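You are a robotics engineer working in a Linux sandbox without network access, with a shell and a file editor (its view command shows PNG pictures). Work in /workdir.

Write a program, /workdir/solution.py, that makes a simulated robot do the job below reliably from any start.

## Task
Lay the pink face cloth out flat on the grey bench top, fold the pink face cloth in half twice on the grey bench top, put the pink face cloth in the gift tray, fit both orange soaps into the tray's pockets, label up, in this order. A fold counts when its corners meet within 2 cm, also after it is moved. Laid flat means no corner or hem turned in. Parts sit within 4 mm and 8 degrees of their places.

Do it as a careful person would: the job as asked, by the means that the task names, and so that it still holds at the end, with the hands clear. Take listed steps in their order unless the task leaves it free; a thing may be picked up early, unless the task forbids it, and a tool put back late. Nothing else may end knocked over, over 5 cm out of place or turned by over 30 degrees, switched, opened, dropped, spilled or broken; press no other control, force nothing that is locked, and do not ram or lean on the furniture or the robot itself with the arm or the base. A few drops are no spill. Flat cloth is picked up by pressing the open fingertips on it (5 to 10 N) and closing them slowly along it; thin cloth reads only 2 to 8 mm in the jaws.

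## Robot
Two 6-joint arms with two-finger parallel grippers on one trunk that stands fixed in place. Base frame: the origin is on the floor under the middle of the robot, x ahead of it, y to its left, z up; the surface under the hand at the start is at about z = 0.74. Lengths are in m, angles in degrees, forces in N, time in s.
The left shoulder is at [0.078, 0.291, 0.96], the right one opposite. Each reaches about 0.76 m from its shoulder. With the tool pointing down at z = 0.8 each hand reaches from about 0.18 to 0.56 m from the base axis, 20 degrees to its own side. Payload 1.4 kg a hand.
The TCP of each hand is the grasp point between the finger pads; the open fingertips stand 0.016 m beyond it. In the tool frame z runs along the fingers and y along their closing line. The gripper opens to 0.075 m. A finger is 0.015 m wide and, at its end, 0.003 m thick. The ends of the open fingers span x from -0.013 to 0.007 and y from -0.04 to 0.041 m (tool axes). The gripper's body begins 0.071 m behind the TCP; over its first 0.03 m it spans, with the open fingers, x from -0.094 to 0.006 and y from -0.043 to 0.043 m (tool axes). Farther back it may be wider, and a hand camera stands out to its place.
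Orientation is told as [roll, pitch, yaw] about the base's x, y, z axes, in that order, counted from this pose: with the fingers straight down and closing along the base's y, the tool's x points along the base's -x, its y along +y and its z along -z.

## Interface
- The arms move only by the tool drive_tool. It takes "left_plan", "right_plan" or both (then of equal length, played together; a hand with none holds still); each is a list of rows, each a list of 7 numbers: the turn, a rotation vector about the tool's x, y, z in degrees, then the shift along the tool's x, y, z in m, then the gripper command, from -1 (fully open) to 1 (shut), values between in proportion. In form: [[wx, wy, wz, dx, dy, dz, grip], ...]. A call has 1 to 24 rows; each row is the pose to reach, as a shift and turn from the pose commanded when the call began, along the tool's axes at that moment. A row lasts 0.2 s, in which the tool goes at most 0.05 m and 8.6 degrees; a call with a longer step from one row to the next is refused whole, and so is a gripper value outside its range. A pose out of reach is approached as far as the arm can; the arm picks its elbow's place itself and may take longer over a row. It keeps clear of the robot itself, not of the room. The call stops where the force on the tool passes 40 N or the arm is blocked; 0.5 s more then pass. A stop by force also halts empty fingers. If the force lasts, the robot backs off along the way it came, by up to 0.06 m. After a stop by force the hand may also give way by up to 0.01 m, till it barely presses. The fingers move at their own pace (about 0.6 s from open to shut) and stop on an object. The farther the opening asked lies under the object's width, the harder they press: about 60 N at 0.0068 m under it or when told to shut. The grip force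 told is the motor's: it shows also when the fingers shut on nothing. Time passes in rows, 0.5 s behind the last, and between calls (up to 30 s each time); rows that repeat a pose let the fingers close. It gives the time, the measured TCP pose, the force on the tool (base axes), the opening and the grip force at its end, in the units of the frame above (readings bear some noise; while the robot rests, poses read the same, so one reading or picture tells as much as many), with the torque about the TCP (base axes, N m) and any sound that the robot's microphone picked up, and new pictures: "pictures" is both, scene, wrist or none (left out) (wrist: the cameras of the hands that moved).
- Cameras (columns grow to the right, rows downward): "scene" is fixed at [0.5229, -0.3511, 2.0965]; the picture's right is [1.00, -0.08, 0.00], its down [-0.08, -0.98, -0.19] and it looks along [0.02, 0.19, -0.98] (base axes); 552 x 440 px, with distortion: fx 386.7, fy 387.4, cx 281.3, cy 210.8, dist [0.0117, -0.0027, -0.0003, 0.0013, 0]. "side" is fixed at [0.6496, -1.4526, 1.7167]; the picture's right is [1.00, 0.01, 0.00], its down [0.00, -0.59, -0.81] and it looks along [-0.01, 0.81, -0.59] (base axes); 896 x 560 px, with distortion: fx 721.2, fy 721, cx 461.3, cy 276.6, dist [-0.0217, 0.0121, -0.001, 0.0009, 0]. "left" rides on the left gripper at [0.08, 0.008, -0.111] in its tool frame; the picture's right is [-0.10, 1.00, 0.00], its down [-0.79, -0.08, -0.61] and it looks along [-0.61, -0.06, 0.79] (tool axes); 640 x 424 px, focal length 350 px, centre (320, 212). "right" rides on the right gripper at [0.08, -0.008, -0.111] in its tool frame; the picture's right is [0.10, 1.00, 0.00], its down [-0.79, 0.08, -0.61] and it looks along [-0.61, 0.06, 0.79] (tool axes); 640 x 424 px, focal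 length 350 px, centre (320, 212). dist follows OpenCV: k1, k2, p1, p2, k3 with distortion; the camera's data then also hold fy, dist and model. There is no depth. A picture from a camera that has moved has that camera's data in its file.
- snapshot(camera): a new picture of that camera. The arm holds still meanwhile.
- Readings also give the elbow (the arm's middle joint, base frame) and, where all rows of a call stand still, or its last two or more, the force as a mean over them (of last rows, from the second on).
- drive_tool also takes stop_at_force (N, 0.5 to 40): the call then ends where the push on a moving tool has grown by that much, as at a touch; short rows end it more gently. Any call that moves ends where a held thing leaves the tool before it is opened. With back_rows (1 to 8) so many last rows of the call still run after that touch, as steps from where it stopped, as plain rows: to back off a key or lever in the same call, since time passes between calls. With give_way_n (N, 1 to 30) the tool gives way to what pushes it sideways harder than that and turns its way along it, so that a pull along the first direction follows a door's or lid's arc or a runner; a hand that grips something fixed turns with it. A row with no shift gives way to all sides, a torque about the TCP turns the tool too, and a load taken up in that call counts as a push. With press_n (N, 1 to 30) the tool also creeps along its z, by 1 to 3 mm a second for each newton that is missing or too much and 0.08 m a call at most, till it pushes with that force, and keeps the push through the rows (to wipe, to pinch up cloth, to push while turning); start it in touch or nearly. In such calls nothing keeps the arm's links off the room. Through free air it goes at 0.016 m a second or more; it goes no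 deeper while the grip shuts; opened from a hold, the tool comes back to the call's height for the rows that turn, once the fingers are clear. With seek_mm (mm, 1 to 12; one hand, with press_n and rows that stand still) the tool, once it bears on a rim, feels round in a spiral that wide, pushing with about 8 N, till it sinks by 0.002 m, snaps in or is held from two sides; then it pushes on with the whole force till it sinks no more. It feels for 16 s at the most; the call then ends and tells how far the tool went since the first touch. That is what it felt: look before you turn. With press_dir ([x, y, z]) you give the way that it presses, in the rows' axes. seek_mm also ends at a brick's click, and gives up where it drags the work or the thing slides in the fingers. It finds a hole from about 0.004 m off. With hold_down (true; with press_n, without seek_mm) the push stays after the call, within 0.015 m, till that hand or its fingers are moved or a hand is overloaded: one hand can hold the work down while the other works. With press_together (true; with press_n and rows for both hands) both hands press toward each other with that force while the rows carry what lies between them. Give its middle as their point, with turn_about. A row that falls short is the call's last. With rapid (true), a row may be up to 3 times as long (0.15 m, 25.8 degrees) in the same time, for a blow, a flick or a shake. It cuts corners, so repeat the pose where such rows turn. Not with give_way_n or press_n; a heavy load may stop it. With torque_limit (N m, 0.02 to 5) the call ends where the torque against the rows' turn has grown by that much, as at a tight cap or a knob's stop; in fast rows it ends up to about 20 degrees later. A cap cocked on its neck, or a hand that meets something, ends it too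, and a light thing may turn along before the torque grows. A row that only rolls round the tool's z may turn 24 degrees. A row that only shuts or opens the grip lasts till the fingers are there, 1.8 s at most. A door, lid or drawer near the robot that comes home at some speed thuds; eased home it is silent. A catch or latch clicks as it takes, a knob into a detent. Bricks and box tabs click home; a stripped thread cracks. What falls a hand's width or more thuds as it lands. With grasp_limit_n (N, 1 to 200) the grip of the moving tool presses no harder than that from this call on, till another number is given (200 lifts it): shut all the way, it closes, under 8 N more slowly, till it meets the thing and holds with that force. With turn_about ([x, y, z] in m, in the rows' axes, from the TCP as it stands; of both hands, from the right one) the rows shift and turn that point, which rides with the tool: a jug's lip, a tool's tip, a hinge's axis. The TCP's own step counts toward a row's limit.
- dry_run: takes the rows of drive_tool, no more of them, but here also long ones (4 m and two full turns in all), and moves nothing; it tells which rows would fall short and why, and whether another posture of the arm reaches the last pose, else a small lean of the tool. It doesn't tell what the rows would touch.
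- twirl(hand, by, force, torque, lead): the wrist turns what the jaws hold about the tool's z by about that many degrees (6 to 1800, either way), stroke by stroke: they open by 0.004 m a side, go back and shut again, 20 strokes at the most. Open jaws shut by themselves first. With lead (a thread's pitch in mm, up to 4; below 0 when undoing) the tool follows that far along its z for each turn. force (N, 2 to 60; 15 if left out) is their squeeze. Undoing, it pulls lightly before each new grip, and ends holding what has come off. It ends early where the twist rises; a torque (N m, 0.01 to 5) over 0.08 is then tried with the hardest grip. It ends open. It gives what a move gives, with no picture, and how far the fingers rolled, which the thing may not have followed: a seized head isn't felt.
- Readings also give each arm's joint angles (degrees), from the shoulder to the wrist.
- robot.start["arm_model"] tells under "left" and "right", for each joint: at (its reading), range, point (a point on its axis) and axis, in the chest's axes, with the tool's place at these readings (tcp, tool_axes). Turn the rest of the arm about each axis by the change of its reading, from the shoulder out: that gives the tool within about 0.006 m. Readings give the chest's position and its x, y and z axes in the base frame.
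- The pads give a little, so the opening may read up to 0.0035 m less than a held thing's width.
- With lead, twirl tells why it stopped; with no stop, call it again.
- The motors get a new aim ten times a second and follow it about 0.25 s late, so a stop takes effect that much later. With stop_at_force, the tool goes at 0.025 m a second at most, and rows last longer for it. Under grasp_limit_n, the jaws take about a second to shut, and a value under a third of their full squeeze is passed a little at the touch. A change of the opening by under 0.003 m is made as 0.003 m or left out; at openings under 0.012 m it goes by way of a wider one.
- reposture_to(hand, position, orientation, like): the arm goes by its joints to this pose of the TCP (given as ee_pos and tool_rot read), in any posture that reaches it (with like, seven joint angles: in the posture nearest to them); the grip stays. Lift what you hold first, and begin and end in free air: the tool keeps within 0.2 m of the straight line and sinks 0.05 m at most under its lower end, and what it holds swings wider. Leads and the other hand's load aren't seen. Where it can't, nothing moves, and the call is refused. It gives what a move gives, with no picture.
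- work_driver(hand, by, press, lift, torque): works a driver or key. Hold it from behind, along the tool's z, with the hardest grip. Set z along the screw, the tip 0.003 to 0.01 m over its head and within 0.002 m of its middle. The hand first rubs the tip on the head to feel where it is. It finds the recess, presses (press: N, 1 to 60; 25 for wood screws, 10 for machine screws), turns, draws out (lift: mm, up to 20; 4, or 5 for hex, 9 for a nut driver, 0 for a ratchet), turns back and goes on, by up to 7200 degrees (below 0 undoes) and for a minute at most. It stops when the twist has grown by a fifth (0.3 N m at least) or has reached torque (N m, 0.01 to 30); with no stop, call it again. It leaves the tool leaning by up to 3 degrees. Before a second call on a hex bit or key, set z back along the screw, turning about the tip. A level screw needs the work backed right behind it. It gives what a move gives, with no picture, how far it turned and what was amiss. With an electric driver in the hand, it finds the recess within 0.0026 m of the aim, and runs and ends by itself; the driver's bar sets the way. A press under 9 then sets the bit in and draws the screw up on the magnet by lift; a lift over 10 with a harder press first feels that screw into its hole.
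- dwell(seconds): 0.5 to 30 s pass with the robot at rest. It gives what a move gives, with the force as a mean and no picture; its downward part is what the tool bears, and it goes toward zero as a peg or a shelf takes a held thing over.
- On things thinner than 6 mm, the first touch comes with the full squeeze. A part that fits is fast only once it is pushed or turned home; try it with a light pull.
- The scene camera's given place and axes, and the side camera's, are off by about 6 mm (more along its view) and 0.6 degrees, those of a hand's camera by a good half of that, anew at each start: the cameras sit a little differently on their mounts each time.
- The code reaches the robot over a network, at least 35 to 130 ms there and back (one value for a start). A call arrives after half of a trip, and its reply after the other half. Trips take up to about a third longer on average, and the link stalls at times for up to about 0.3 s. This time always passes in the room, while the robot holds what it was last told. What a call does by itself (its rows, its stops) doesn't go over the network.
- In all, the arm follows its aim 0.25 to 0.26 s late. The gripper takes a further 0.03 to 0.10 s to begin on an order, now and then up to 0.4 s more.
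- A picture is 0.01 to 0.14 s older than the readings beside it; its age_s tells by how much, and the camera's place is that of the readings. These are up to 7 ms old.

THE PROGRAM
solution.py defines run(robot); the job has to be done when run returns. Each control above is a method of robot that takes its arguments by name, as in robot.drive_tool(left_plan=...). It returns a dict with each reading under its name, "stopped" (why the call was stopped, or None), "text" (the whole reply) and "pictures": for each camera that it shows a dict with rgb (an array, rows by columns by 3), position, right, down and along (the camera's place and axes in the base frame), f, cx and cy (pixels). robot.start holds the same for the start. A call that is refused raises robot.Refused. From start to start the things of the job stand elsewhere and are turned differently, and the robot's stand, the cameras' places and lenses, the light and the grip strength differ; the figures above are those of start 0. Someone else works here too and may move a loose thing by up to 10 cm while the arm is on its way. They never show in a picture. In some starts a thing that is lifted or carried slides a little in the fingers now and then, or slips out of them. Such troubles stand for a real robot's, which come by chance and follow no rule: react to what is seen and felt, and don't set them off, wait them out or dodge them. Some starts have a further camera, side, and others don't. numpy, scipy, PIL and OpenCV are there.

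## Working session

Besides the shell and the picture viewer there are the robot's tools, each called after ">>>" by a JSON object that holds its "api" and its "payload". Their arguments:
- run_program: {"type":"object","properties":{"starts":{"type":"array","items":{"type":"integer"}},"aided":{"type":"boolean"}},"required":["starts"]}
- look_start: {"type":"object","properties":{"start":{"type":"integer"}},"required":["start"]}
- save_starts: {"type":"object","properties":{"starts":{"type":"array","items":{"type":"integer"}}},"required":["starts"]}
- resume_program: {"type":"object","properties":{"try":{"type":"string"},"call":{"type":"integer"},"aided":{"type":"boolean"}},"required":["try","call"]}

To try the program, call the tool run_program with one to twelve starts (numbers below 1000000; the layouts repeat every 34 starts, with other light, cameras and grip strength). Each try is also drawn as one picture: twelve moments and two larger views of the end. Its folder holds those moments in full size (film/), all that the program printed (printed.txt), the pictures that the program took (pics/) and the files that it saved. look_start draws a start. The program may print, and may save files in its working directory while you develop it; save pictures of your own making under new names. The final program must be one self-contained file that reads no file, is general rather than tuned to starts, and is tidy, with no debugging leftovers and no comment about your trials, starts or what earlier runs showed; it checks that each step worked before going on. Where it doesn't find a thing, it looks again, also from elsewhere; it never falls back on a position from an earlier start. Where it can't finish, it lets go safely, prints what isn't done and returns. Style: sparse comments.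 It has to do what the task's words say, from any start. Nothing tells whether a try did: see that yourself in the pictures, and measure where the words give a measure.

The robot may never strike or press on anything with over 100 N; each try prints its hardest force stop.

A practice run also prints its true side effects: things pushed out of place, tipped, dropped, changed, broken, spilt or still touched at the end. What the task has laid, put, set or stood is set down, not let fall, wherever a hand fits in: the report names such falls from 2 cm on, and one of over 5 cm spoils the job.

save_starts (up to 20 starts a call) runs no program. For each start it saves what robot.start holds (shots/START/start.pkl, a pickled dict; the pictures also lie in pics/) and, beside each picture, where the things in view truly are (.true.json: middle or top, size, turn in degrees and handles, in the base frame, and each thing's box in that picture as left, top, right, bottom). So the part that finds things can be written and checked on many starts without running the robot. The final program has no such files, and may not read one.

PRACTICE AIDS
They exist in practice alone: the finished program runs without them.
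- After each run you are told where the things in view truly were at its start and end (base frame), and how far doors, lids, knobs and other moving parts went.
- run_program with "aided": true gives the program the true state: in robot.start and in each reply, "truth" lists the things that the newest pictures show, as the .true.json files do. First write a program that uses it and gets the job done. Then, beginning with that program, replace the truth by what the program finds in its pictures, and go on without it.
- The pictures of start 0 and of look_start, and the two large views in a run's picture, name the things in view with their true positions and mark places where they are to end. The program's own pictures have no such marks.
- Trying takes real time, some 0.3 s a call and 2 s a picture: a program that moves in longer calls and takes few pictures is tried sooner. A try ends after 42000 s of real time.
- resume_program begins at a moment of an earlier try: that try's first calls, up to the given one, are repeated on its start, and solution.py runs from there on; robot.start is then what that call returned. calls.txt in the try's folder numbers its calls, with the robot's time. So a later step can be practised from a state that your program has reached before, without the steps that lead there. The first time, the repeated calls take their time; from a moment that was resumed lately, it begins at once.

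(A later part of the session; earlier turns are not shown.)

```bash
cd /workdir && cat src/e_cloth.py src/x10.py src/z_dev.py
```

```text
# ---------------------------------------------------------------- the cloth

class Spot:
    """A pinch: the fingers close from round `start` to `at`; `mark` is the outline's point to steer by."""

    def __init__(self, at, mark, R, start=None):
        self.at, self.mark, self.R = at, mark, R
        self.start = at if start is None else start


def edge_spot(edge, inward, bite, width, R, mark):
    """One finger stays `bite` inside the edge while the other sweeps the edge up against it."""
    at = edge + bite * inward
    return Spot(at, mark, R, at - width / 2 * np.hypot(*R[:2, 1]) * inward)


def pair_of_grasps(places, wanted, slack):
    """Orientations for both hands that keep them apart, or None."""
    left, right = (grasps(h, places[h], wanted[h], slack)[:50] for h in HANDS)
    for _, *turns in sorted(((a[0] + b[0], a[1], b[1]) for a in left for b in right), key=lambda p: p[0]):
        if gap_between(*[(over(places[h], 0, R), R) for h, R in zip(HANDS, turns)]) > 0.04:
            return dict(zip(HANDS, turns))
    return None


def swing_of(point, centre, to):
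    """How far the cloth turns, like a trailer, when it is dragged by a point; None if it would be pushed."""
    angle = wrap(bearing(centre - point) - bearing(point - to))
    if abs(angle) > 100:
        return None
    return 2 * math.degrees(math.atan(math.tan(math.radians(angle / 2)) * math.exp(-norm(to - point) / 0.25))) - angle


class Job:
    def __init__(self, robot):
        self.rig = Rig(robot)
        self.shift = {h: np.zeros(2) for h in HANDS}
        self.sighted = set()
        self.tried = []
        self.near = np.array([0.29, 0.15])
        self.ahead = np.array([1.0, 0.0])

    def place(self, x, y):
        """A point of the work area, counted from the middle of its near side."""
        return self.near + x * self.ahead + y * left_of(self.ahead)

    def find_cloth(self):
        self.rig.park()
        view = self.rig.fixed_view()
        outline = cloth_outline(Patch(view, (0.05, -0.7), (1.0, 0.95), 0.0015))
        if outline is None:
            raise Failed('the cloth is not to be seen')
        dev_outline(outline)  #DEV
        return outline

    def sight(self, hand, outline, mark, radius=0.035, search=0.04):
        """Update where this hand finds what the outline shows; returns the change, or None."""
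        change = match_outline(self.rig.hand_view(hand), outline.points + self.shift[hand],
                               mark + self.shift[hand], radius, search if hand in self.sighted else 0.06)
        log('  sight', hand, None if change is None else (change * 1000).round(), (self.shift[hand] * 1000).round())  #DEV
        if change is not None:
            self.shift[hand] = self.shift[hand] + change
            self.sighted.add(hand)
            for other in set(HANDS) - self.sighted:
                self.shift[other] = 0.7 * self.shift[hand]
        return change

    def hover(self, outline, spots, width, height):
        """Bring the open fingers over the spots as the hands' own cameras see them."""
        rig = self.rig

        def above(z):
            return {h: [(*leaning(h, s.start + self.shift[h], z + width / 2 * abs(s.R[2, 1]), s.R), None)]
                    for h, s in spots.items()}

        high = {h: path[0][:2] for h, path in above(height + 0.055).items()}
        if not rig.travel(high, width, then=above(height + 0.022), hold=1, pictures='wrist'):
            return False
        for look in range(3):
            changes = [self.sight(h, outline, s.mark) for h, s in spots.items()]
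            if any(c is None for c in changes):
                return False
            if look and max(map(norm, changes)) < 0.008:
                break
            if not rig.move(above(height), step=0.012, hold=1, check=True):
                return False
            rig.settle(list(spots), 0.003, 2)
            rig.stay(list(spots), pictures='wrist')
        return True

    def pinch(self, outline, spots, width, hover=0.018, push=6.0, depth=0.002):
        """Pinch the cloth at the spots; False if it is not there or not caught."""
        rig, hands = self.rig, list(spots)
        if not self.hover(outline, spots, width, hover):
            return False

        def closing(hand, shares):
            spot, path = spots[hand], []
            for share in shares:
                xy = spot.at + share * (spot.start - spot.at) + self.shift[hand]
                z = max(share * width / 2 * abs(spot.R[2, 1]) + 0.001, depth) - 0.002 * (1 - share)
                path.append((*leaning(hand, xy, z, spot.R), share * width))
            return path

        if not rig.move({h: closing(h, [1]) for h in hands}, step=0.008):
            return False
        dev_show(rig, hands, 'touch')  #DEV
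        VAR['k'] += 1; var = VAR['pinches'][VAR['k'] % len(VAR['pinches'])]
        shares = {'B': [1, 0], 'C': [1, 0], 'D': [1, 0.85, 0.7, 0.55, 0.4, 0.2, 0], 'E': [1, 0.85, 0.7, 0.55, 0.4, 0.2, 0], 'F': [1, 0.7, 0.35, 0]}[var]
        limit = 50 if var in 'CE' else 200
        if not rig.move({h: closing(h, shares) for h in hands}, push=push, hold=4, grasp_limit_n=limit):
            rig.move({h: closing(h, [0]) for h in hands}, push=push, hold=2)
        dev_show(rig, hands, 'pinch' + var)  #DEV
        for fix in (250 - limit, limit):
            slack = [h for h in hands if rig.squeeze(h) < 20 and rig.width(h) > 0.001]
            if slack:
                rig.move({h: closing(h, [0]) for h in slack}, push=push, hold=4, grasp_limit_n=fix)
                dev_show(rig, slack, 'fix%d' % fix)  #DEV
        slack = [h for h in hands if rig.squeeze(h) < 20 and rig.width(h) > 0.001]
        if slack:
            rig.move({h: closing(h, [0.4, 0]) for h in slack}, push=push, hold=3)
            dev_show(rig, slack, 'regrip')  #DEV
        return all(rig.width(h) > 0.001 for h in hands)

    def carry(self, ways, turns, step=0.02, **options):
        """Take the fingertips through (xy, height) stops; False if the cloth is lost on the way."""
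        paths = {h: [(*leaning(h, xy + self.shift[h], z, turns[h]), None) for xy, z in way]
                 for h, way in ways.items()}
        done = self.rig.move(paths, step=step, check=True, **options)
        dev_show(self.rig, list(ways), 'carry')  #DEV
        return done and all(self.rig.width(h) > 0.0008 for h in ways)

    def let_go(self, hands, width=0.045):
        """Bring whatever is held down to the bench, open and lift off."""
        rig = self.rig
        paths = {}
        for hand in hands:
            p, R = rig.arms[hand].goal
            if tips(p, R)[2] > BENCH + 0.045 and 0.0008 < rig.width(hand) < 0.02:
                paths[hand] = [(*leaning(hand, tips(p, R)[:2], 0.035, R), None)]
        if paths:
            rig.move(paths)
        rig.grip(hands, width, hold=1)
        rig.rise(hands, 0.1)

    # Spreading

    def staleness(self, xy):
        return sum(norm(xy - old) < 0.03 for old in self.tried[-8:])

    def hems(self, outline):
        """Pairs of corners that may be the ends of one hem, the likeliest first."""
        corners, found = outline.corners, []
        for i, a in enumerate(corners):
            for b in (corners[(i + k) % len(corners)] for k in (1, 2, 3)[:len(corners) - 1]):
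                length = norm(b.xy - a.xy)
                doubt = (abs(length - CLOTH) + outline.bulge(a, b)
                         + 0.002 * (max(a.angle - 100, 0) + max(b.angle - 100, 0)))
                if doubt < 0.065 and length < CLOTH + 0.02:
                    doubt += 0.1 * ((a.xy + b.xy) / 2 - outline.centre) @ self.ahead
                    found.append((doubt + 0.006 * (self.staleness(a.xy) + self.staleness(b.xy)), a, b))
        return [f[1:] for f in sorted(found, key=lambda f: f[0])]

    def hem_spots(self, a, b):
        """Where both hands can take a hem by its ends, or None."""
        sideways = unit(a.xy - b.xy) @ left_of(self.ahead)
        if abs(sideways) < 0.55:
            return None
        ends = dict(zip(HANDS, (a, b) if sideways > 0 else (b, a)))
        places = {h: c.xy + 0.02 * c.inward for h, c in ends.items()}
        turns = pair_of_grasps({h: places[h] + self.shift[h] for h in HANDS},
                               {h: across(c.inward) for h, c in ends.items()}, 40)
        return turns and {h: Spot(places[h], ends[h].xy, turns[h]) for h in HANDS}

    def hang_and_lay(self, outline, spots):
        """Lift a hem till the cloth hangs free, then draw it down flat toward the robot."""
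        self.tried += [s.mark for s in spots.values()]
        if self.pinch(outline, spots, 0.044):
            hem = spots['left'].at - spots['right'].at
            half = min(norm(hem) + 0.02, CLOTH - 0.034) / 2
            square = wrap(bearing(left_of(self.ahead)) - bearing(hem))
            turns = {h: tool(yaw_of(s.R) + square, 12) for h, s in spots.items()}

            def ways(stops):
                return {h: [(self.place(0.016 + x, SIGN[h] * half), z) for x, z in stops] for h in HANDS}

            up = ways([(0.15, 0.18), (0.27, VAR['hang'])])
            if self.carry({h: [(s.at, 0.04)] + up[h] for h, s in spots.items()}, turns, 0.025, hold=3):
                dev_side(self.rig)  #DEV
                self.carry(ways([(0.27, 0.275), (0.25, 0.258), (0.19, 0.222), (0.1, 0.12), (0.03, 0.035), (0, 0.007)]),
                           turns, VAR['laystep'])
        self.let_go(HANDS)

    def drags_to_bring(self, outline, a, b):
        """Drags by either end of a hem, costed by how well it then lies for both hands."""
        drags = []
        for corner, other, sign in ((a, b, 1), (b, a, -1)):
            for x in np.arange(0.01, 0.26, 0.03):
                for y in np.arange(-0.13, 0.2, 0.03):
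                    to = self.place(x, y)
                    swing = swing_of(corner.xy, outline.centre, to)
                    if swing is not None and norm(to - corner.xy) > 0.05:
                        end = to + rz(math.radians(swing))[:2, :2] @ (other.xy - corner.xy)
                        cost = (norm(to - self.place(0.04, 0.13 * sign)) ** 2
                                + norm(end - self.place(0.04, -0.13 * sign)) ** 2
                                + 20 * min((end - self.near) @ self.ahead + 0.02, 0) ** 2)
                        drags.append((cost + 0.01 * self.staleness(corner.xy), corner, to))
        return drags

    def drags_to_open(self, outline):
        """Long outward drags, by the corners that look most like the cloth's own."""
        drags = []
        for corner in outline.corners:
            for x, y, cost in ((0.02, 0.12, 0), (0.03, -0.12, 15), (0.24, 0.17, 30), (0.2, -0.1, 40)):
                to = self.place(x, y)
                way = to - corner.xy
                if swing_of(corner.xy, outline.centre, to) is not None and norm(way) > 0.08:
                    cost += (2 * max(corner.angle - 100, 0) + 20 * self.staleness(corner.xy)
                             + 20 * unit(way) @ corner.inward + 250 * (corner.xy - outline.centre) @ self.ahead
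                             + 100 * max(0.15 - norm(way), 0))
                    drags.append((cost, corner, to))
        return drags

    def drag(self, outline, drags):
        """Carry out the cheapest drag that a hand can reach; False if there is none."""
        options = {}
        for _, corner, to in sorted(drags, key=lambda d: d[0]):
            at = corner.xy + 0.02 * corner.inward
            if corner not in options:
                options[corner] = [(*o, h) for h in HANDS
                                   for o in grasps(h, at + self.shift[h], across(corner.inward), 60)[:1]]
            usable = [o for o in options[corner] if norm(to - base_of(o[2])[:2]) < 0.62]
            if usable:
                _, R, hand = min(usable, key=lambda o: o[0])
                self.tried.append(corner.xy)
                log('PULL', hand, corner.xy, round(corner.angle), to)  #DEV
                if self.pinch(outline, {hand: Spot(at, corner.xy, R)}, 0.044, hover=0.028):
                    way, azimuth = to - corner.xy, bearing(to - base_of(hand)[:2])
                    yaw = wrap(yaw_of(R) - azimuth) + swing_of(corner.xy, outline.centre, to)
                    stops = [(at + 0.15 * way, VAR['lift']), (at + 0.9 * way, 0.025), (at + way, 0.007)]
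                    self.carry({hand: stops[:1]}, {hand: R}, 0.03) and \
                        self.carry({hand: stops[1:]}, {hand: tool(azimuth + np.clip(yaw, -95, 95))}, 0.03)
                self.let_go([hand])
                return True
        return False

    def spread(self):
        for attempt in range(VAR['attempts']):
            outline = self.find_cloth()
            if outline.is_flat() and self.near_corners(outline):
                return outline
            hems = self.hems(outline) if outline.area > 0.52 * CLOTH ** 2 else []
            log('  hems', [(a.xy.round(2), b.xy.round(2)) for a, b in hems])  #DEV
            spots = next(filter(None, (self.hem_spots(*hem) for hem in hems[:2])), None)
            if spots:
                log('LAY')  #DEV
                self.hang_and_lay(outline, spots)
            elif not (hems and self.drag(outline, self.drags_to_bring(outline, *hems[0]))
                      or self.drag(outline, self.drags_to_open(outline))):
                raise Failed('no corner of the cloth is within reach')
        raise Failed('the cloth does not lie flat')

    # Folding

    def frame_of(self, outline):
        """The outline's corners, near left, near right, far right, far left, and its axes."""
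        quad = outline.quad()
        quad = np.roll(quad, -int(np.argmin((quad + np.roll(quad, -1, 0)) @ self.ahead)), 0)
        return quad, unit(quad[2] + quad[3] - quad[0] - quad[1]), unit(quad[0] + quad[3] - quad[1] - quad[2])

    def fold_over(self, outline, spots, ends, width, top, low):
        """Pinch at the spots and lay what is pinched down at the ends, looked at on the way."""
        held = self.pinch(outline, spots, width, depth=0.002 if len(spots) == 2 else 0.004)
        turns = {h: end.R for h, end in ends.items()}

        def ways(stops):
            return {h: [(s.at + f * (ends[h].at - s.at), z) for f, z in stops] for h, s in spots.items()}

        if held and self.carry(ways([(0.03, 0.25 * top), (0.34, 0.92 * top), (0.5, top), (0.62, 0.92 * top),
                                     (0.84, low + 0.35 * top)]), turns, hold=1, pictures='wrist'):
            for hand, end in ends.items():
                self.sight(hand, outline, end.mark, 0.022, 0.03)
            if self.carry(ways([(0.97, low + 0.008), (1, low)]), turns, 0.012, hold=1):
                self.rig.settle(list(spots), 0.003, 1)
                self.rig.stay(list(spots), pictures='wrist')  #DEV
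                dev_show(self.rig, list(spots), 'placed')  #DEV
        self.let_go(list(spots), 0.05)

    def near_corners(self, outline):
        """The pinches for the first fold, if the flat cloth lies well for it."""
        quad, u, v = self.frame_of(outline)
        if norm((quad[0] + quad[1]) / 2 - self.near) > 0.05 or u @ self.ahead < 0.96:
            return None
        bite = VAR['d1']
        edges = {h: c - SIGN[h] * 0.016 * v for h, c in zip(HANDS, quad)}
        wanted = dict(zip(HANDS, ([way] for way in along(u, VAR['lean1']))))
        turns = pair_of_grasps({h: edges[h] + self.shift[h] for h in HANDS}, wanted, 10)
        return turns and {h: edge_spot(edges[h], u, bite, 0.04, turns[h], c) for h, c in zip(HANDS, quad)}

    def first_fold(self, outline):
        quad, u, v = self.frame_of(outline)
        spots = self.near_corners(outline)
        ends = {h: Spot(c + (0.009 - VAR['d1']) * u + (0.006 - SIGN[h] * 0.016) * v, c, tool(yaw_of(spots[h].R)))
                for h, c in zip(HANDS, quad[:1:-1])}
        self.fold_over(outline, spots, ends, 0.04, 0.095, 0.011)

    def second_fold(self, outline):
        quad, u, v = self.frame_of(outline)
        bite, width, inset = VAR['d2'], 0.05, VAR['s2']
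        left, right = unit(quad[0] - quad[3]), unit(quad[1] - quad[2])
        edge = quad[2] + inset * right
        options = grasps('left', edge + self.shift['left'], along(v, VAR['lean2'])[:1])
        if not options:
            raise Failed('the end of the folded cloth is out of reach')
        spot = edge_spot(edge, v, bite, width, options[0][1], quad[2] + 0.5 * inset * right)
        end = Spot(quad[3] + inset * left - (bite - 0.003) * v, quad[3] + 0.3 * inset * left, tool(bearing(u)))
        self.fold_over(outline, {'left': spot}, {'left': end}, width, 0.085, 0.019)

    def stow(self, outline, centre, yaw):
        """Hang the packet from its crease and draw it over the rim into the tray."""
        quad, u, v = self.frame_of(outline)
        bite, width, lean = VAR['d3'], 0.06, VAR['lean3']
        edge = (quad[1] + quad[2]) / 2
        options = grasps('right', edge + 0.02 * v + self.shift['right'], along(v, lean)[:1], 5)
        if not options:
            raise Failed('the folded cloth is out of reach')
        R = options[0][1]
        spot = edge_spot(edge, v, bite, width, R, edge + 0.03 * u)
        azimuth = bearing(centre - base_of('right')[:2])
        trail = heading(azimuth + 35 + wrap(yaw - azimuth - 35, 90))
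        Q = tool(bearing(trail) - 90, 0, lean)
        end = centre - ((quad.mean(0) - spot.at) @ v) * trail
        if self.pinch(outline, {'right': spot}, width, hover=0.022, depth=0.012):
            self.rig.stay(['right'], pictures='wrist')  #DEV
            up = [(spot.at, 0.04), (spot.at + 0.01 * v, 0.1), (spot.at - 0.02 * v, 0.165)]
            self.carry({'right': up}, {'right': R}, 0.02, pictures='wrist')
            dev_side(self.rig)  #DEV
            self.carry({'right': [(end + 0.15 * trail, 0.16)]}, {'right': Q}, 0.025, hold=2)
            self.carry({'right': [(end + x * trail, z) for x, z in ((0.145, 0.125), (0.1, 0.1), (0.05, 0.065))]},
                       {'right': Q}, 0.015, pictures='wrist')
            dev_side(self.rig)  #DEV
            self.carry({'right': [(end + x * trail, z) for x, z in ((0.015, 0.035), (0, 0.024))]},
                       {'right': Q}, 0.012, pictures='wrist')
        self.let_go(['right'], 0.05)

STARTS=[2,3,12,19,22,26,5,9,10,8,4,33]
def main(robot):
    dev_reply(robot.start); n=which(robot); i=STARTS.index(n) if n in STARTS else 0
    VAR.update(k=i, pinches='BCDEF', attempts=7, lift=[0.03,0.07][i%2], hang=[0.30,0.32][i//6], laystep=[0.022,0.04][i//2%2], d1=[0.02,0.026][i//3%2], lean1=7,
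               d2=[0.03,0.036][i%2], s2=[0.045,0.065][i//2%2], lean2=[10,16][i//4%2],
               d3=[0.035,0.045][i//2%2], lean3=[20,32][i%2])
    log('VAR',VAR)
    job=Job(robot)
    t=TRUTH['wooden gift tray']; d=heading(t['yaw']); top=max((np.array(t['centre'][:2])+a*0.134*d+b*0.103*left_of(d))[1] for a in (1,-1) for b in (1,-1))
    job.near[1]=max(0.135,top+0.155)
    o=job.spread(); q,u,v=job.frame_of(o); VAR['pinches']='DE'
    job.first_fold(o); o=job.find_cloth(); dev_gaps('fold1',u,v)
    if o.area>0.68*CLOTH**2: return
    job.second_fold(o); o=job.find_cloth(); dev_gaps('fold2',u,v)
    if o.area>0.34*CLOTH**2: return
    t=TRUTH['gift tray']; c=np.array(t['top'][:2])
    job.stow(o,c-0.5*job.shift['right'],t['yaw']); job.rig.stay(['right'],pictures='wrist'); job.find_cloth()
    a=bearing(c-base_of('right')[:2]); w=heading(a+35+wrap(t['yaw']-a-35,90)); dev_gaps('stow',-left_of(w),w); log('off centre',np.array(TRUTH['pink face cloth']['centre'][:2])-c)
def run(robot):
    try: main(robot)
    except Exception: log('  | EXC',traceback.format_exc()[-500:])
import time, traceback
np.set_printoptions(precision=3, suppress=True, linewidth=220)
LOG = open('log.txt', 'w'); T0 = time.time(); TRUTH = {}; NOW = [0]; VAR = {}
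def log(*a): print(*a, file=LOG, flush=True)
def dev_reply(r):
    NOW[0] = r.get('time_s', NOW[0])
    soaps = []
    for t in r.get('truth') or []:
        TRUTH[t['name']] = t
        if 'guest soap' in t['name']: soaps.append(t)
    if soaps: TRUTH['soaps'] = soaps
    extra = [l for l in r['text'].split('\n') if l.startswith(('stopped', 'left hand', 'right hand', 'sound', 'heard'))]
    if extra: log('  |', str(extra)[:230])
def dev_show(rig, hands, tag):
    for h in ([hands] if isinstance(hands, str) else hands):
        p, R = rig.pose(h); L = rig.reply
        log(f"  {tag:7s} t={L['time_s']:.0f} {h[0]} p={p} e={((p - rig.arms[h].goal[0]) * 1000).round(1)} rot={np.round(L[h + '_tool_rot'])} F={np.round(L.get(h + '_mean force', L[h + '_wrist_force']))} w={L[h + '_width']} ff={L[h + '_finger_force']}")
def dev_side(rig):
    try: dev_reply(rig.robot.snapshot(camera='side'))
    except Exception: pass
def dev_outline(o):
    c = TRUTH.get('pink face cloth'); s = ''
    if c:
        oc = np.array(c['own_corners']); s = f"open={c['lies_open']} top={c['top_z']} oc={oc.round(3).tolist()}"
    log(f"LOOK t={NOW[0]:.0f}/{time.time() - T0:.0f} area={o.area / CLOTH ** 2:.2f} angles={[round(k.angle) for k in o.corners]} {s}")
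def dev_gaps(tag, u, v):
    c = TRUTH.get('pink face cloth')
    if not c: return
    oc = np.array(c['own_corners']); B = np.array([u, v])
    log('GAPS', tag, ' '.join(f"{i}-{j}:{((B @ (oc[i, :2] - oc[j, :2])) * 1000).round().astype(int).tolist()}" for i, j in ((1, 0), (2, 3), (0, 3), (1, 2))), 'z', ((oc[:, 2] - BENCH) * 1000).round().astype(int).tolist(), 'max', round(1000 * max(norm(a[:2] - b[:2]) for a in oc for b in oc)))
def which(robot):
    k = np.array(robot.start['pictures']['scene']['position'])
    return min(KEYS, key=lambda i: np.linalg.norm(KEYS[i] - k))

def dev_pose(pose): return f"{(pose[0] * 1000).round(1)} {Rot.from_matrix(pose[1]).as_euler('xyz', degrees=True).round(1)}".replace('  ', ' ')
def dev_misfit():
    t = TRUTH.get('wooden gift tray')
    if not t: return ''
    tray = level_pose(t['centre'], 0.772, t['yaw'])
    fits = [(misfit(level_pose(s['centre'], s['centre'][2], s['yaw']), tray, k), s['tilt']) for s in TRUTH.get('soaps', []) for k in (0, 1)]
    return ' '.join(f"true {(f[0][0] * 1000).round(1)} {f[0][1]:.0f} {f[1]}" for f in fits if norm(f[0][0][:2]) < 0.04) + f" tray {t['centre'][:2]} {t['yaw']}"
```

```bash
cd /workdir && cat src/d_things.py src/f_soap.py src/x12.py src/x11.py
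```

```text
# ---------------------------------------------------------------- the tray and the soaps

# The tray's frame lies at the middle of its rim, x toward the pockets; a soap's at its centre, x lengthwise.
TRAY = np.array([0.134, 0.103, 0.032])
WALL, DIVIDER = 0.006, 0.069
BED = np.array([-0.031, 0, -0.027])
POCKETS = np.array([[0.1, 0.0462, -0.003], [0.1, -0.0462, -0.003]])
LIP, POCKET_DEPTH = np.array([0.022, 0.0277, 0]), 0.008
SOAP, ROUND, BAND = np.array([0.026, 0.02, 0.01]), 0.0018, 0.0143
CUBE = np.array([[x, y, z] for x in (1, -1) for y in (1, -1) for z in (1, -1)])
BRIGHT, WARM, WOODEN = np.array([[0.4, 0.4, 0.4], [1, 0, -1], [1, 1, -1]])


def level_pose(xy, z, yaw):
    return np.array([xy[0], xy[1], z]), rz(math.radians(yaw))


def points_of(pose, points):
    return pose[0] + np.asarray(points, float) @ pose[1].T


def within(frame, pose):
    """A pose as told in another's frame."""
    return frame[1].T @ (pose[0] - frame[0]), frame[1].T @ pose[1]


def carried(frame, pose):
    return frame[0] + frame[1] @ pose[0], frame[1] @ pose[1]


def tray_edges():
    """Edges as (start, end, the way across them, the colour that is lost on crossing)."""
    x, y = TRAY[:2] - WALL / 2
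    bars = [((-x, y, 0), (x, y, 0)), ((x, y, 0), (x, -y, 0)), ((x, -y, 0), (-x, -y, 0)),
            ((-x, -y, 0), (-x, y, 0)), ((DIVIDER, y, 0), (DIVIDER, -y, 0))]
    edges = []
    for a, b in np.array(bars):
        run = unit(b - a) * WALL
        for out in (np.cross(run, UP), np.cross(UP, run)):
            edges.append((a + run + out / 2, b - run + out / 2, out, WOODEN))
    for pocket, side in itertools.product(POCKETS, ((1, 0, 0), (-1, 0, 0), (0, 1, 0), (0, -1, 0))):
        middle, run = pocket + side * LIP, 0.9 * np.cross(side, UP) * LIP
        edges.append((middle - run, middle + run, -np.array(side), BRIGHT))
    return edges


def soap_edges(eye):
    """The edges of a soap that are seen from `eye`, a point in its frame."""
    x, y, z = np.eye(3)
    core, edges = SOAP - ROUND, []
    faces = [s * axis for axis in (z, y, x) for s in (1, -1)]
    shown = [face @ eye > abs(face) @ SOAP + 0.05 * norm(eye) for face in faces]
    for i, face in enumerate(faces):
        for j, other in enumerate(faces):
            if not shown[i] or face @ other or shown[j] and i > 0:
                continue
            run, axis = np.cross(face, other), (face + other) * core
            out = unit(face + other) if shown[j] else unit(np.cross(run, eye - axis))
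            middle, end = axis + ROUND * out * np.sign(out @ (face + other)), abs(run) @ core
            spans = [(-end, -BAND - 0.001), (BAND + 0.001, end)] if run @ x else [(-end, end)]
            if shown[j]:
                spans = [(0.002 - BAND, BAND - 0.002)] if run @ x else spans
            edges += [(middle + a * run, middle + b * run, other, BRIGHT if shown[j] else WARM) for a, b in spans]
        if shown[i] and not face @ x:
            run = np.cross(face, x) * core
            edges += [(face * SOAP + s * BAND * x - run, face * SOAP + s * BAND * x + run, -s * x, WARM)
                      for s in (1, -1)]
    return edges


def fit_edges(view, edges, pose, doubt, step, blurs):
    """Pull a pose, known to `doubt` (shifts, turns), onto the picture's edges: (share of them found, pose)."""
    rows = [(a + f * (b - a), unit(b - a), unit(out), colour) for a, b, out, colour in edges
            for f in np.linspace(0, 1, int(norm(b - a) / step) + 2)]
    points, tangents, outs, colours = map(np.array, zip(*rows))
    image = cv2.GaussianBlur(view.rgb / view.grey.astype(np.float32), (0, 0), 0.7)
    prior = np.diag(1 / np.r_[doubt[:3], np.radians(doubt[3:])] ** 2)
    x = np.zeros(6)

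    def moved(x):
        return pose[0] + x[:3], turn_of(x[3:]) @ pose[1]

    def project(x, offset=0):
        return view.pixels(points_of(moved(x), points + offset))

    def drops(at, normal, offsets):
        uv = (at[:, None] + offsets[:, None] * normal[:, None]).astype(np.float32)
        gap = (1.2 * normal[:, None]).astype(np.float32)
        before, after = (cv2.remap(image, uv + s * gap, None, cv2.INTER_LINEAR) for s in (-1, 1))
        seen = np.minimum(*(cv2.remap(view.seen, uv + 2 * s * gap, None, cv2.INTER_NEAREST) for s in (-1, 1)))
        return np.maximum(((before - after) * colours[:, None]).sum(-1), 0) * seen, seen

    for blur in blurs:
        at = project(x)
        normal = (project(x, 1e-3 * tangents) - at)[:, ::-1] * [1, -1]
        normal *= np.sign((normal * (project(x, 1e-3 * outs) - at)).sum(1, keepdims=True))
        normal /= np.linalg.norm(normal, axis=1, keepdims=True) + 1e-9
        offsets = np.arange(-2 * blur - 1, 2 * blur + 1.1, 0.5)
        pull = drops(at, normal, offsets)[0] ** 3 * np.exp(-0.5 * (offsets / blur) ** 2)
        shift = pull @ offsets / (pull.sum(1) + 1e-9)
        weight = np.minimum(np.cbrt(pull.max(1)) / 0.15, 1) ** 2 / (blur ** 2 + 2 * shift ** 2) / 4
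        J = np.stack([((project(x + d) - at) * normal).sum(1) / 1e-4 for d in 1e-4 * np.eye(6)], 1)
        x += np.linalg.solve(J.T * weight @ J + prior, J.T @ (weight * shift) * 1.3 - prior @ x)
    drop, seen = drops(project(x), normal, np.zeros(1))
    return float(np.minimum(drop / 0.12, 1).sum() / max(seen.sum(), 0.25 * len(seen))), moved(x)


def fit_tray(view, pose, doubt, blurs=(8, 6, 5, 4, 3, 3, 2, 2, 1.5, 1.5, 1.5)):
    return fit_edges(view, tray_edges(), pose, doubt, 0.003, blurs)


def fit_soap(view, pose, doubt, blurs=(8, 6, 5, 4, 3, 3, 2, 2)):
    for stage in (blurs, (2, 1.5, 1.5, 1.5)):
        edges = soap_edges(pose[1].T @ (view.at - pose[0]))
        if not edges:
            return 0.0, pose
        score, pose = fit_edges(view, edges, pose, doubt, 0.0012, stage)
    return score, pose


def best_of(fits):
    return max(fits, key=lambda fit: fit[0])


def rough_tray(view, low, high, yaws):
    """The place and yaw, but for a half turn, at which the tray's outline best fits the wood in view."""
    patch = Patch(view, low, high, 0.004, BENCH + 0.02)
    wood, (a, b) = (2 * patch.wood() - 1) * patch.seen * (1 - patch.pink()), TRAY[:2]
    margin = [(s * (a + 0.02), 0, 0.015, b) for s in (1, -1)] + [(0, s * (b + 0.02), a, 0.015) for s in (1, -1)]
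    scores = np.array([patch.mean_over(wood, yaw, (0, 0, a, b)) - 0.5 * patch.mean_over(wood, yaw, *margin)
                       for yaw in yaws])
    k, row, column = np.unravel_index(scores.argmax(), scores.shape)
    DBG['rough'] = round(float(scores.max()), 2)  #DEV
    return (patch.xy[row, column], yaws[k]) if scores.max() > 0.2 else None


def find_tray(view):
    """The tray's pose in a fixed camera's picture, or None."""
    rough = rough_tray(view, (0.05, -0.85), (1.0, 0.75), np.arange(0, 180, 5))
    if rough is None:
        return None
    score, pose = best_of(fit_tray(view, level_pose(rough[0], BENCH + TRAY[2], rough[1] + flip),
                                   (0.02, 0.02, 0.005, 0.3, 0.3, 5), (4, 3, 3, 2, 2, 1.5, 1.5))
                          for flip in (0, 180))
    DBG['tray'] = DBG['rough'], score  #DEV
    return pose if score > 0.35 else None


def sight_tray(view, guess):
    """The tray's full pose in a hand camera's picture, or None."""
    doubt = (0.02, 0.02, 0.012, 4, 4, 5)
    fits = [fit_tray(view, guess, doubt)]
    if fits[0][0] < 0.85:
        rough = rough_tray(view, guess[0][:2] - 0.3, guess[0][:2] + 0.3,
                           bearing(guess[1][:, 0]) + np.arange(-30, 31, 5))
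        for dx, dy in [(0, 0), (1, 0), (-1, 0), (0, 1), (0, -1), (1, 1), (1, -1), (-1, 1), (-1, -1)] if rough else []:
            start = level_pose(rough[0] + 0.011 * np.array([dx, dy]), BENCH + TRAY[2], rough[1])
            fits.append(fit_tray(view, start, doubt, (14, 12, 10, 8, 8, 6, 6, 5, 4, 3, 3, 2, 2, 1.5, 1.5)))
    score, pose = best_of(fits)
    DBG['tray'] = [round(f[0], 2) for f in fits]  #DEV
    return pose if score > 0.62 else None


def sight_soap(view, guess, spread=0.008):
    """The full pose of a soap that lies about at `guess`, or None."""
    doubt = (0.01, 0.01, 0.008, 4, 4, 10)
    offsets = [(0, 0, 0), (1, 0, 0), (-1, 0, 0), (0, 1, 0), (0, -1, 0), (0, 0, 1), (0, 0, -1)]
    fits = [fit_soap(view, (guess[0] + spread * np.array(offset), guess[1]), doubt) for offset in offsets]
    score, pose = best_of(fits)
    DBG['soap'] = [round(f[0], 2) for f in fits]  #DEV
    return pose if score > 0.6 else None


def find_soaps(view, low=(0.1, -0.7), high=(0.78, 0.6), z=BENCH + 0.014):
    """Rough poses of the soaps that lie label up, the clearest first."""
    patch = Patch(view, low, high, 0.002, z + SOAP[2])
    orange = ramp(patch.red + patch.yellow, 0, 0.9) * patch.seen
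    green = ramp(patch.red, 0, -0.4) * (patch.yellow > -0.02) * patch.seen
    middle, half, yaws, scores = (SOAP[0] + BAND) / 2, (SOAP[0] - BAND) / 2, np.arange(0, 180, 10), []
    for yaw in yaws:
        ends = np.minimum(*(patch.mean_over(orange, yaw, (s * middle, 0, half, SOAP[1])) for s in (1, -1)))
        band = patch.mean_over(orange, yaw, (0, 0, BAND - 0.003, SOAP[1]))
        stripe = np.maximum(*(patch.mean_over(green, yaw, (0, s * 0.015, 0.012, 0.005)) for s in (1, -1)))
        scores.append(np.maximum(ends - band, 0) * (0.25 + ramp(stripe, 0.02, 0.3)))
    scores = np.array(scores)
    best, found = scores.max(0), []
    while best.max() > max(0.08, 0.25 * scores.max()) and len(found) < 2:
        spot = np.unravel_index(best.argmax(), best.shape)
        DBG.setdefault('soaps', []).append(round(float(best.max()), 2))  #DEV
        found.append(level_pose(patch.xy[spot], z, yaws[scores[:, spot[0], spot[1]].argmax()]))
        best[np.linalg.norm(patch.xy - patch.xy[spot], axis=2) < 0.055] = 0
    DBG.setdefault('soaps', []).append(round(float(best.max()), 2))  #DEV
    return found


DBG = {}  #DEV

# ---------------------------------------------------------------- the soaps

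def seat_of(tray, pocket, flip=0, lift=0.0):
    """The pose of a soap in a pocket, or `lift` above that."""
    return carried(tray, (POCKETS[pocket] + UP * (SOAP[2] - POCKET_DEPTH + lift), rz(math.radians(90 + flip))))


def hand_for(soap, held):
    """The hand's pose that puts a soap, `held` so in its frame, at a pose."""
    R = soap[1] @ held[1].T
    return soap[0] - R @ held[0], R


def misfit(soap, tray, pocket):
    """How a soap lies off its seat: the shift in the tray's axes, the yaw and the tilt."""
    p, R = within(seat_of(tray, pocket), soap)
    return p, wrap(bearing(R[:, 0]), 180), math.degrees(math.acos(min(R[2, 2], 1)))


class Soaps:
    def __init__(self, rig):
        self.rig = rig
        self.seated = set()

    def survey(self):
        self.rig.park()
        view = self.rig.fixed_view()
        tray = find_tray(view)
        if tray is None:
            raise Failed('the tray is not to be seen')
        soaps = [s for s in find_soaps(view)
                 if all(norm(misfit(s, tray, k)[0][:2]) > 0.03 for k in self.seated)]
        log('SURVEY', NOW[0], tray[0], round(bearing(tray[1][:, 0])), [s[0] for s in soaps], DBG); DBG.clear()  #DEV
        return tray, soaps

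    def plan(self, soap, tray):
        """Hand, hold, pocket and flip with which the hand reaches both the soap and its seat."""
        def strain(hand, p, R):
            out = np.r_[unit(p[:2] - base_of(hand)[:2]), 0]
            if not reaches(hand, p, R):
                return math.inf
            return 5 * sum(not reaches(hand, p + k * out + z * UP, R)
                           for k, z in ((-0.01, -0.01), (-0.025, 0), (0.015, 0.02), (0.03, 0.04)))

        plans = []
        for hand, yaw, pitch in itertools.product(HANDS, (90, -90, 0, 180), range(-36, 41, 4)):
            R = tool(yaw, pitch)
            held = within((-TIP * R[:, 2] + 0.009 * abs(R[2, 0]) * UP, R), (np.zeros(3), np.eye(3)))
            cost = 0.6 * abs(pitch) + 6 * (yaw % 180 == 0) + strain(hand, *hand_for(soap, held))
            for pocket, flip in itertools.product({0, 1} - self.seated, (0, 180)) if cost < math.inf else ():
                plans.append((cost + strain(hand, *hand_for(seat_of(tray, pocket, flip), held)),
                              hand, held, pocket, flip))
        plans = [p for p in plans if p[0] < math.inf]
        return min(plans, key=lambda p: p[0])[1:] if plans else None

    def reach(self, hand, soap, held, lift=0.0):
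        p, R = hand_for(soap, held)
        end = tips(p, R)
        return leaning(hand, end[:2], end[2] - BENCH + lift, R)

    def bring(self, hand, pose, step=0.012, within=0.001):
        """Go to a pose with care and take a picture there."""
        done = self.rig.move({hand: [(*pose, None)]}, step=step, hold=1)
        self.rig.settle([hand], within, 3)
        self.rig.stay([hand], pictures='wrist')
        dev_show(self.rig, hand, 'bring')  #DEV
        return done

    def look_for(self, hand, soap, tray):
        """The soap nearest to where one is expected, as the hand's camera sees it, or None."""
        view, xy = self.rig.hand_view(hand), soap[0][:2]
        rough = sorted(find_soaps(view, xy - 0.17, xy + 0.17, soap[0][2]), key=lambda s: norm(s[0] - soap[0]))
        for guess in rough + [soap]:
            found = sight_soap(view, guess)
            log('  soap', guess[0], DBG, None if found is None else dev_pose(found)); DBG.clear()  #DEV
            if found is not None and all(norm(misfit(found, tray, k)[0][:2]) > 0.045 for k in self.seated):
                flip = 180 * (found[1][:, 0] @ soap[1][:, 0] < 0)
                return found[0], found[1] @ rz(math.radians(flip))
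        return None

    def take(self, hand, soap, held, tray):
        """Grip a soap and lift it; returns how it then lies in the hand, or None."""
        rig = self.rig
        size = 2 * abs(held[1][1]) @ SOAP
        rig.travel({hand: self.reach(hand, soap, held, 0.11)}, size + 0.018,
                   then={hand: [(*self.reach(hand, soap, held, 0.075), None)]}, hold=1, pictures='wrist')
        for look in range(4):
            seen = self.look_for(hand, soap, tray)
            if seen is None:
                return None
            soap, moved = seen, norm(seen[0] - soap[0])
            if look and moved < 0.008:
                break
            self.bring(hand, self.reach(hand, soap, held, 0.06 if moved > 0.06 else 0.026), 0.02, 0.002)
        self.bring(hand, self.reach(hand, soap, held), 0.008, 0.002)
        log('  at soap', dev_pose(within(rig.pose(hand), sight_soap(rig.hand_view(hand), soap) or soap)), 'want', dev_pose(held), DBG); DBG.clear()  #DEV
        rig.grip([hand], 0.0, hold=3, grasp_limit_n=20)
        dev_show(rig, hand, 'grip')  #DEV
        if abs(rig.width(hand) - size) > 0.006:
            return None
        rig.move({hand: [(*self.reach(hand, soap, held, 0.056), None)]}, step=0.014, hold=1, pictures='wrist')
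        return self.in_hand(hand, rig.hand_view(hand), held)

    def in_hand(self, hand, view, held):
        """How the soap now lies in the hand; None if it is gone."""
        if self.rig.width(hand) < 0.03:
            return None
        pose = self.rig.pose(hand)
        seen = sight_soap(view, carried(pose, held), 0.005)
        log('  held', None if seen is None else dev_pose(within(pose, seen)), DBG); DBG.clear()  #DEV
        return held if seen is None else within(pose, seen)

    def set_in(self, hand, held, tray, pocket, flip):
        """Steer the held soap into the pocket by sight and let go; returns the tray's pose, or None."""
        rig = self.rig
        if not rig.travel({hand: self.reach(hand, seat_of(tray, pocket, flip, 0.045), held)}, hold=1, pictures='wrist'):
            return None
        lowered, tries = False, 0
        for look in range(14):
            view = rig.hand_view(hand)
            held = self.in_hand(hand, view, held)
            if held is None:
                return None
            soap = carried(rig.pose(hand), held)
            view.hide(points_of(soap, CUBE * (SOAP + 0.001)))
            tray = sight_tray(view, tray)
            log('  tray', None if tray is None else dev_pose(tray), DBG); DBG.clear()  #DEV
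            if tray is None:
                return None
            off, yaw, tilt = misfit(soap, tray, pocket)
            log(f'  MISFIT {off * 1000} {yaw:.1f} {tilt:.1f} | {dev_misfit()}')  #DEV
            if lowered and off[2] < POCKET_DEPTH - 0.005:
                rig.grip([hand], rig.width(hand) + 0.009, hold=2)
                rig.move({hand: [(*self.reach(hand, soap, held, 0.035), None)]}, step=0.01, hold=1, pictures='wrist')
                return tray
            tries += 1
            aligned = abs(off[:2]).max() < 0.0007 + 0.0002 * tries and abs(yaw) < 1.5 + 0.3 * tries
            if not lowered and aligned and off[2] < POCKET_DEPTH + 0.009:
                p, R = rig.arms[hand].goal
                rig.move({hand: [(p - (off[2] + 0.003) * tray[1][:, 2], R, None)]}, step=0.004, hold=2, pictures='wrist')
                dev_show(rig, hand, 'lower')  #DEV
                lowered = True
                continue
            if lowered:
                p, R = rig.arms[hand].goal
                rig.move({hand: [(p + 0.02 * UP, R, None)]}, step=0.01)
                lowered, tries = False, 0
            lift = POCKET_DEPTH + (0.02 if norm(off[:2]) > 0.015 else 0.005)
            self.bring(hand, self.reach(hand, seat_of(tray, pocket, flip, lift), held))
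        return None

    def is_seated(self, hand, tray, pocket):
        view = self.rig.hand_view(hand)
        soap, tray = sight_soap(view, seat_of(tray, pocket), 0.004), sight_tray(view, tray)
        if soap is None or tray is None:
            log('  SEATED?', DBG); DBG.clear()  #DEV
            return False
        off, yaw, tilt = misfit(soap, tray, pocket)
        log(f'  SEATED {off * 1000} {yaw:.1f} {tilt:.1f} | {dev_misfit()}', DBG); DBG.clear()  #DEV
        return abs(off).max() < 0.004 and abs(yaw) < 6 and tilt < 6

    def fill(self):
        for attempt in range(VAR.get('soap_attempts', 8)):
            tray, soaps = self.survey()
            for soap in soaps:
                plan = self.plan(soap, tray)
                if plan:
                    hand, held, pocket, flip = plan
                    log('PLAN', hand, dev_pose(held), pocket, flip)  #DEV
                    held = self.take(hand, soap, held, tray)
                    placed = held and self.set_in(hand, held, tray, pocket, flip)
                    if placed and self.is_seated(hand, placed, pocket):
                        self.seated.add(pocket)
                    elif not placed and self.rig.width(hand) > 0.03 and self.rig.squeeze(hand) > 3:
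                        raise Failed('still holding a soap')  #DEV
                    break
            if len(self.seated) == 2:
                return self.rig.park()
        raise Failed(f'{2 - len(self.seated)} of the soaps not seated')
def main(robot):
    dev_reply(robot.start); S=Soaps(Rig(robot)); rig=S.rig; rng=np.random.default_rng(which(robot))
    tray,soaps=S.survey(); soap=soaps[0]; hand,held,pocket,flip=S.plan(soap,tray)
    log('PLAN',dev_pose(held)); held=S.take(hand,soap,held,tray)
    rig.travel({hand:S.reach(hand,seat_of(tray,pocket,flip,0.045),held)},hold=1,pictures='wrist')
    def look():
        nonlocal held,tray
        view=rig.hand_view(hand); held=S.in_hand(hand,view,held); s=carried(rig.pose(hand),held); view.hide(points_of(s,CUBE*(SOAP+0.001)))
        tray=sight_tray(view,tray) or tray; DBG.clear(); off,yaw,tilt=misfit(s,tray,pocket)
        return off,f"{(off*1000).round(1)} {yaw:.0f} {tilt:.0f} "+dev_misfit().split(' tray')[0]
    def at(x,y,z,tx=0,ty=0):
        seat=seat_of(tray,pocket,0,POCKET_DEPTH)
        pose=carried(seat,(np.array([x,y,z])/1000,ry(math.radians(tx))@rx(-math.radians(ty))@rz(math.radians(flip))))
        return (*S.reach(hand,pose,held),None)
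    look(); S.bring(hand,at(0,0,12)[:2]); look()
    for trial in range(9):
        var='BCD'[(trial+which(robot))%3]; dx,dy=2.5*heading(rng.uniform(0,360))
        S.bring(hand,at(dx,dy,6)[:2],within=0.0015); _,a=look()
        if var=='B':
            path=[at(dx,dy,-3)]+[at(*(np.array([dx,dy])+r*heading(51*k)),-3-k*0.55) for k,r in enumerate([2,3,4,4,5,5,6,6,7,7,7,6,5,4,2,0])]
            rig.move({hand:path},step=0.007,hold=1,pictures='wrist')
        elif var=='C':
            def dev(s):
                w=hand_for(carried(seat_of(tray,pocket,0,POCKET_DEPTH),(np.zeros(3),ry(math.radians(5*s[0]))@rx(-math.radians(6*s[1]))@rz(math.radians(flip)))),held)
                return norm(turn_between(w[1],at(0,0,0,5*s[0],6*s[1])[1]))+0.001*rng.random()
            sx,sy=min(itertools.product((1,-1),(1,-1)),key=dev)
            path=[at(dx-4*sx,dy-4*sy,9,5*sx,6*sy),at(dx-4*sx,dy-4*sy,8,5*sx,6*sy),at(dx-4*sx,dy-4*sy,-4,5*sx,6*sy),at(dx+4*sx,dy+4*sy,-7,5*sx,6*sy),at(dx+3*sx,dy+3*sy,-9),at(dx,dy,-12)]
            rig.move({hand:path},step=0.004,hold=1,pictures='wrist')
        else:
            rig.move({hand:[at(dx,dy,-7)]},step=0.004,hold=1,pictures='wrist'); off,b=look(); a+=' -> '+b
            if off[2]>0.004:
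                e=np.array([dx,dy])-off[:2]*1000; o=e-5*unit(off[:2])
                rig.move({hand:[at(*o,-8),at(*o,-10),at(*e,-12)]},step=0.003,hold=1,pictures='wrist')
        off,b=look(); log('TRIAL',var,'OK ' if off[2]<0.004 else 'bad',a,'=>',b, TRUTH['wooden gift tray']['centre'][:2],np.round(rig.reply[hand+'_wrist_force']))
        p,R=rig.arms[hand].goal; rig.move({hand:[(p+0.022*UP,R,None)]},step=0.01)
def run(robot):
    try: main(robot)
    except Exception: log('  | EXC',traceback.format_exc()[-500:])
def main(robot):
    dev_reply(robot.start); VAR.update(soap_attempts=3)
    Soaps(Rig(robot)).fill()
def run(robot):
    try: main(robot)
    except Exception: log('  | EXC',traceback.format_exc()[-500:])
```

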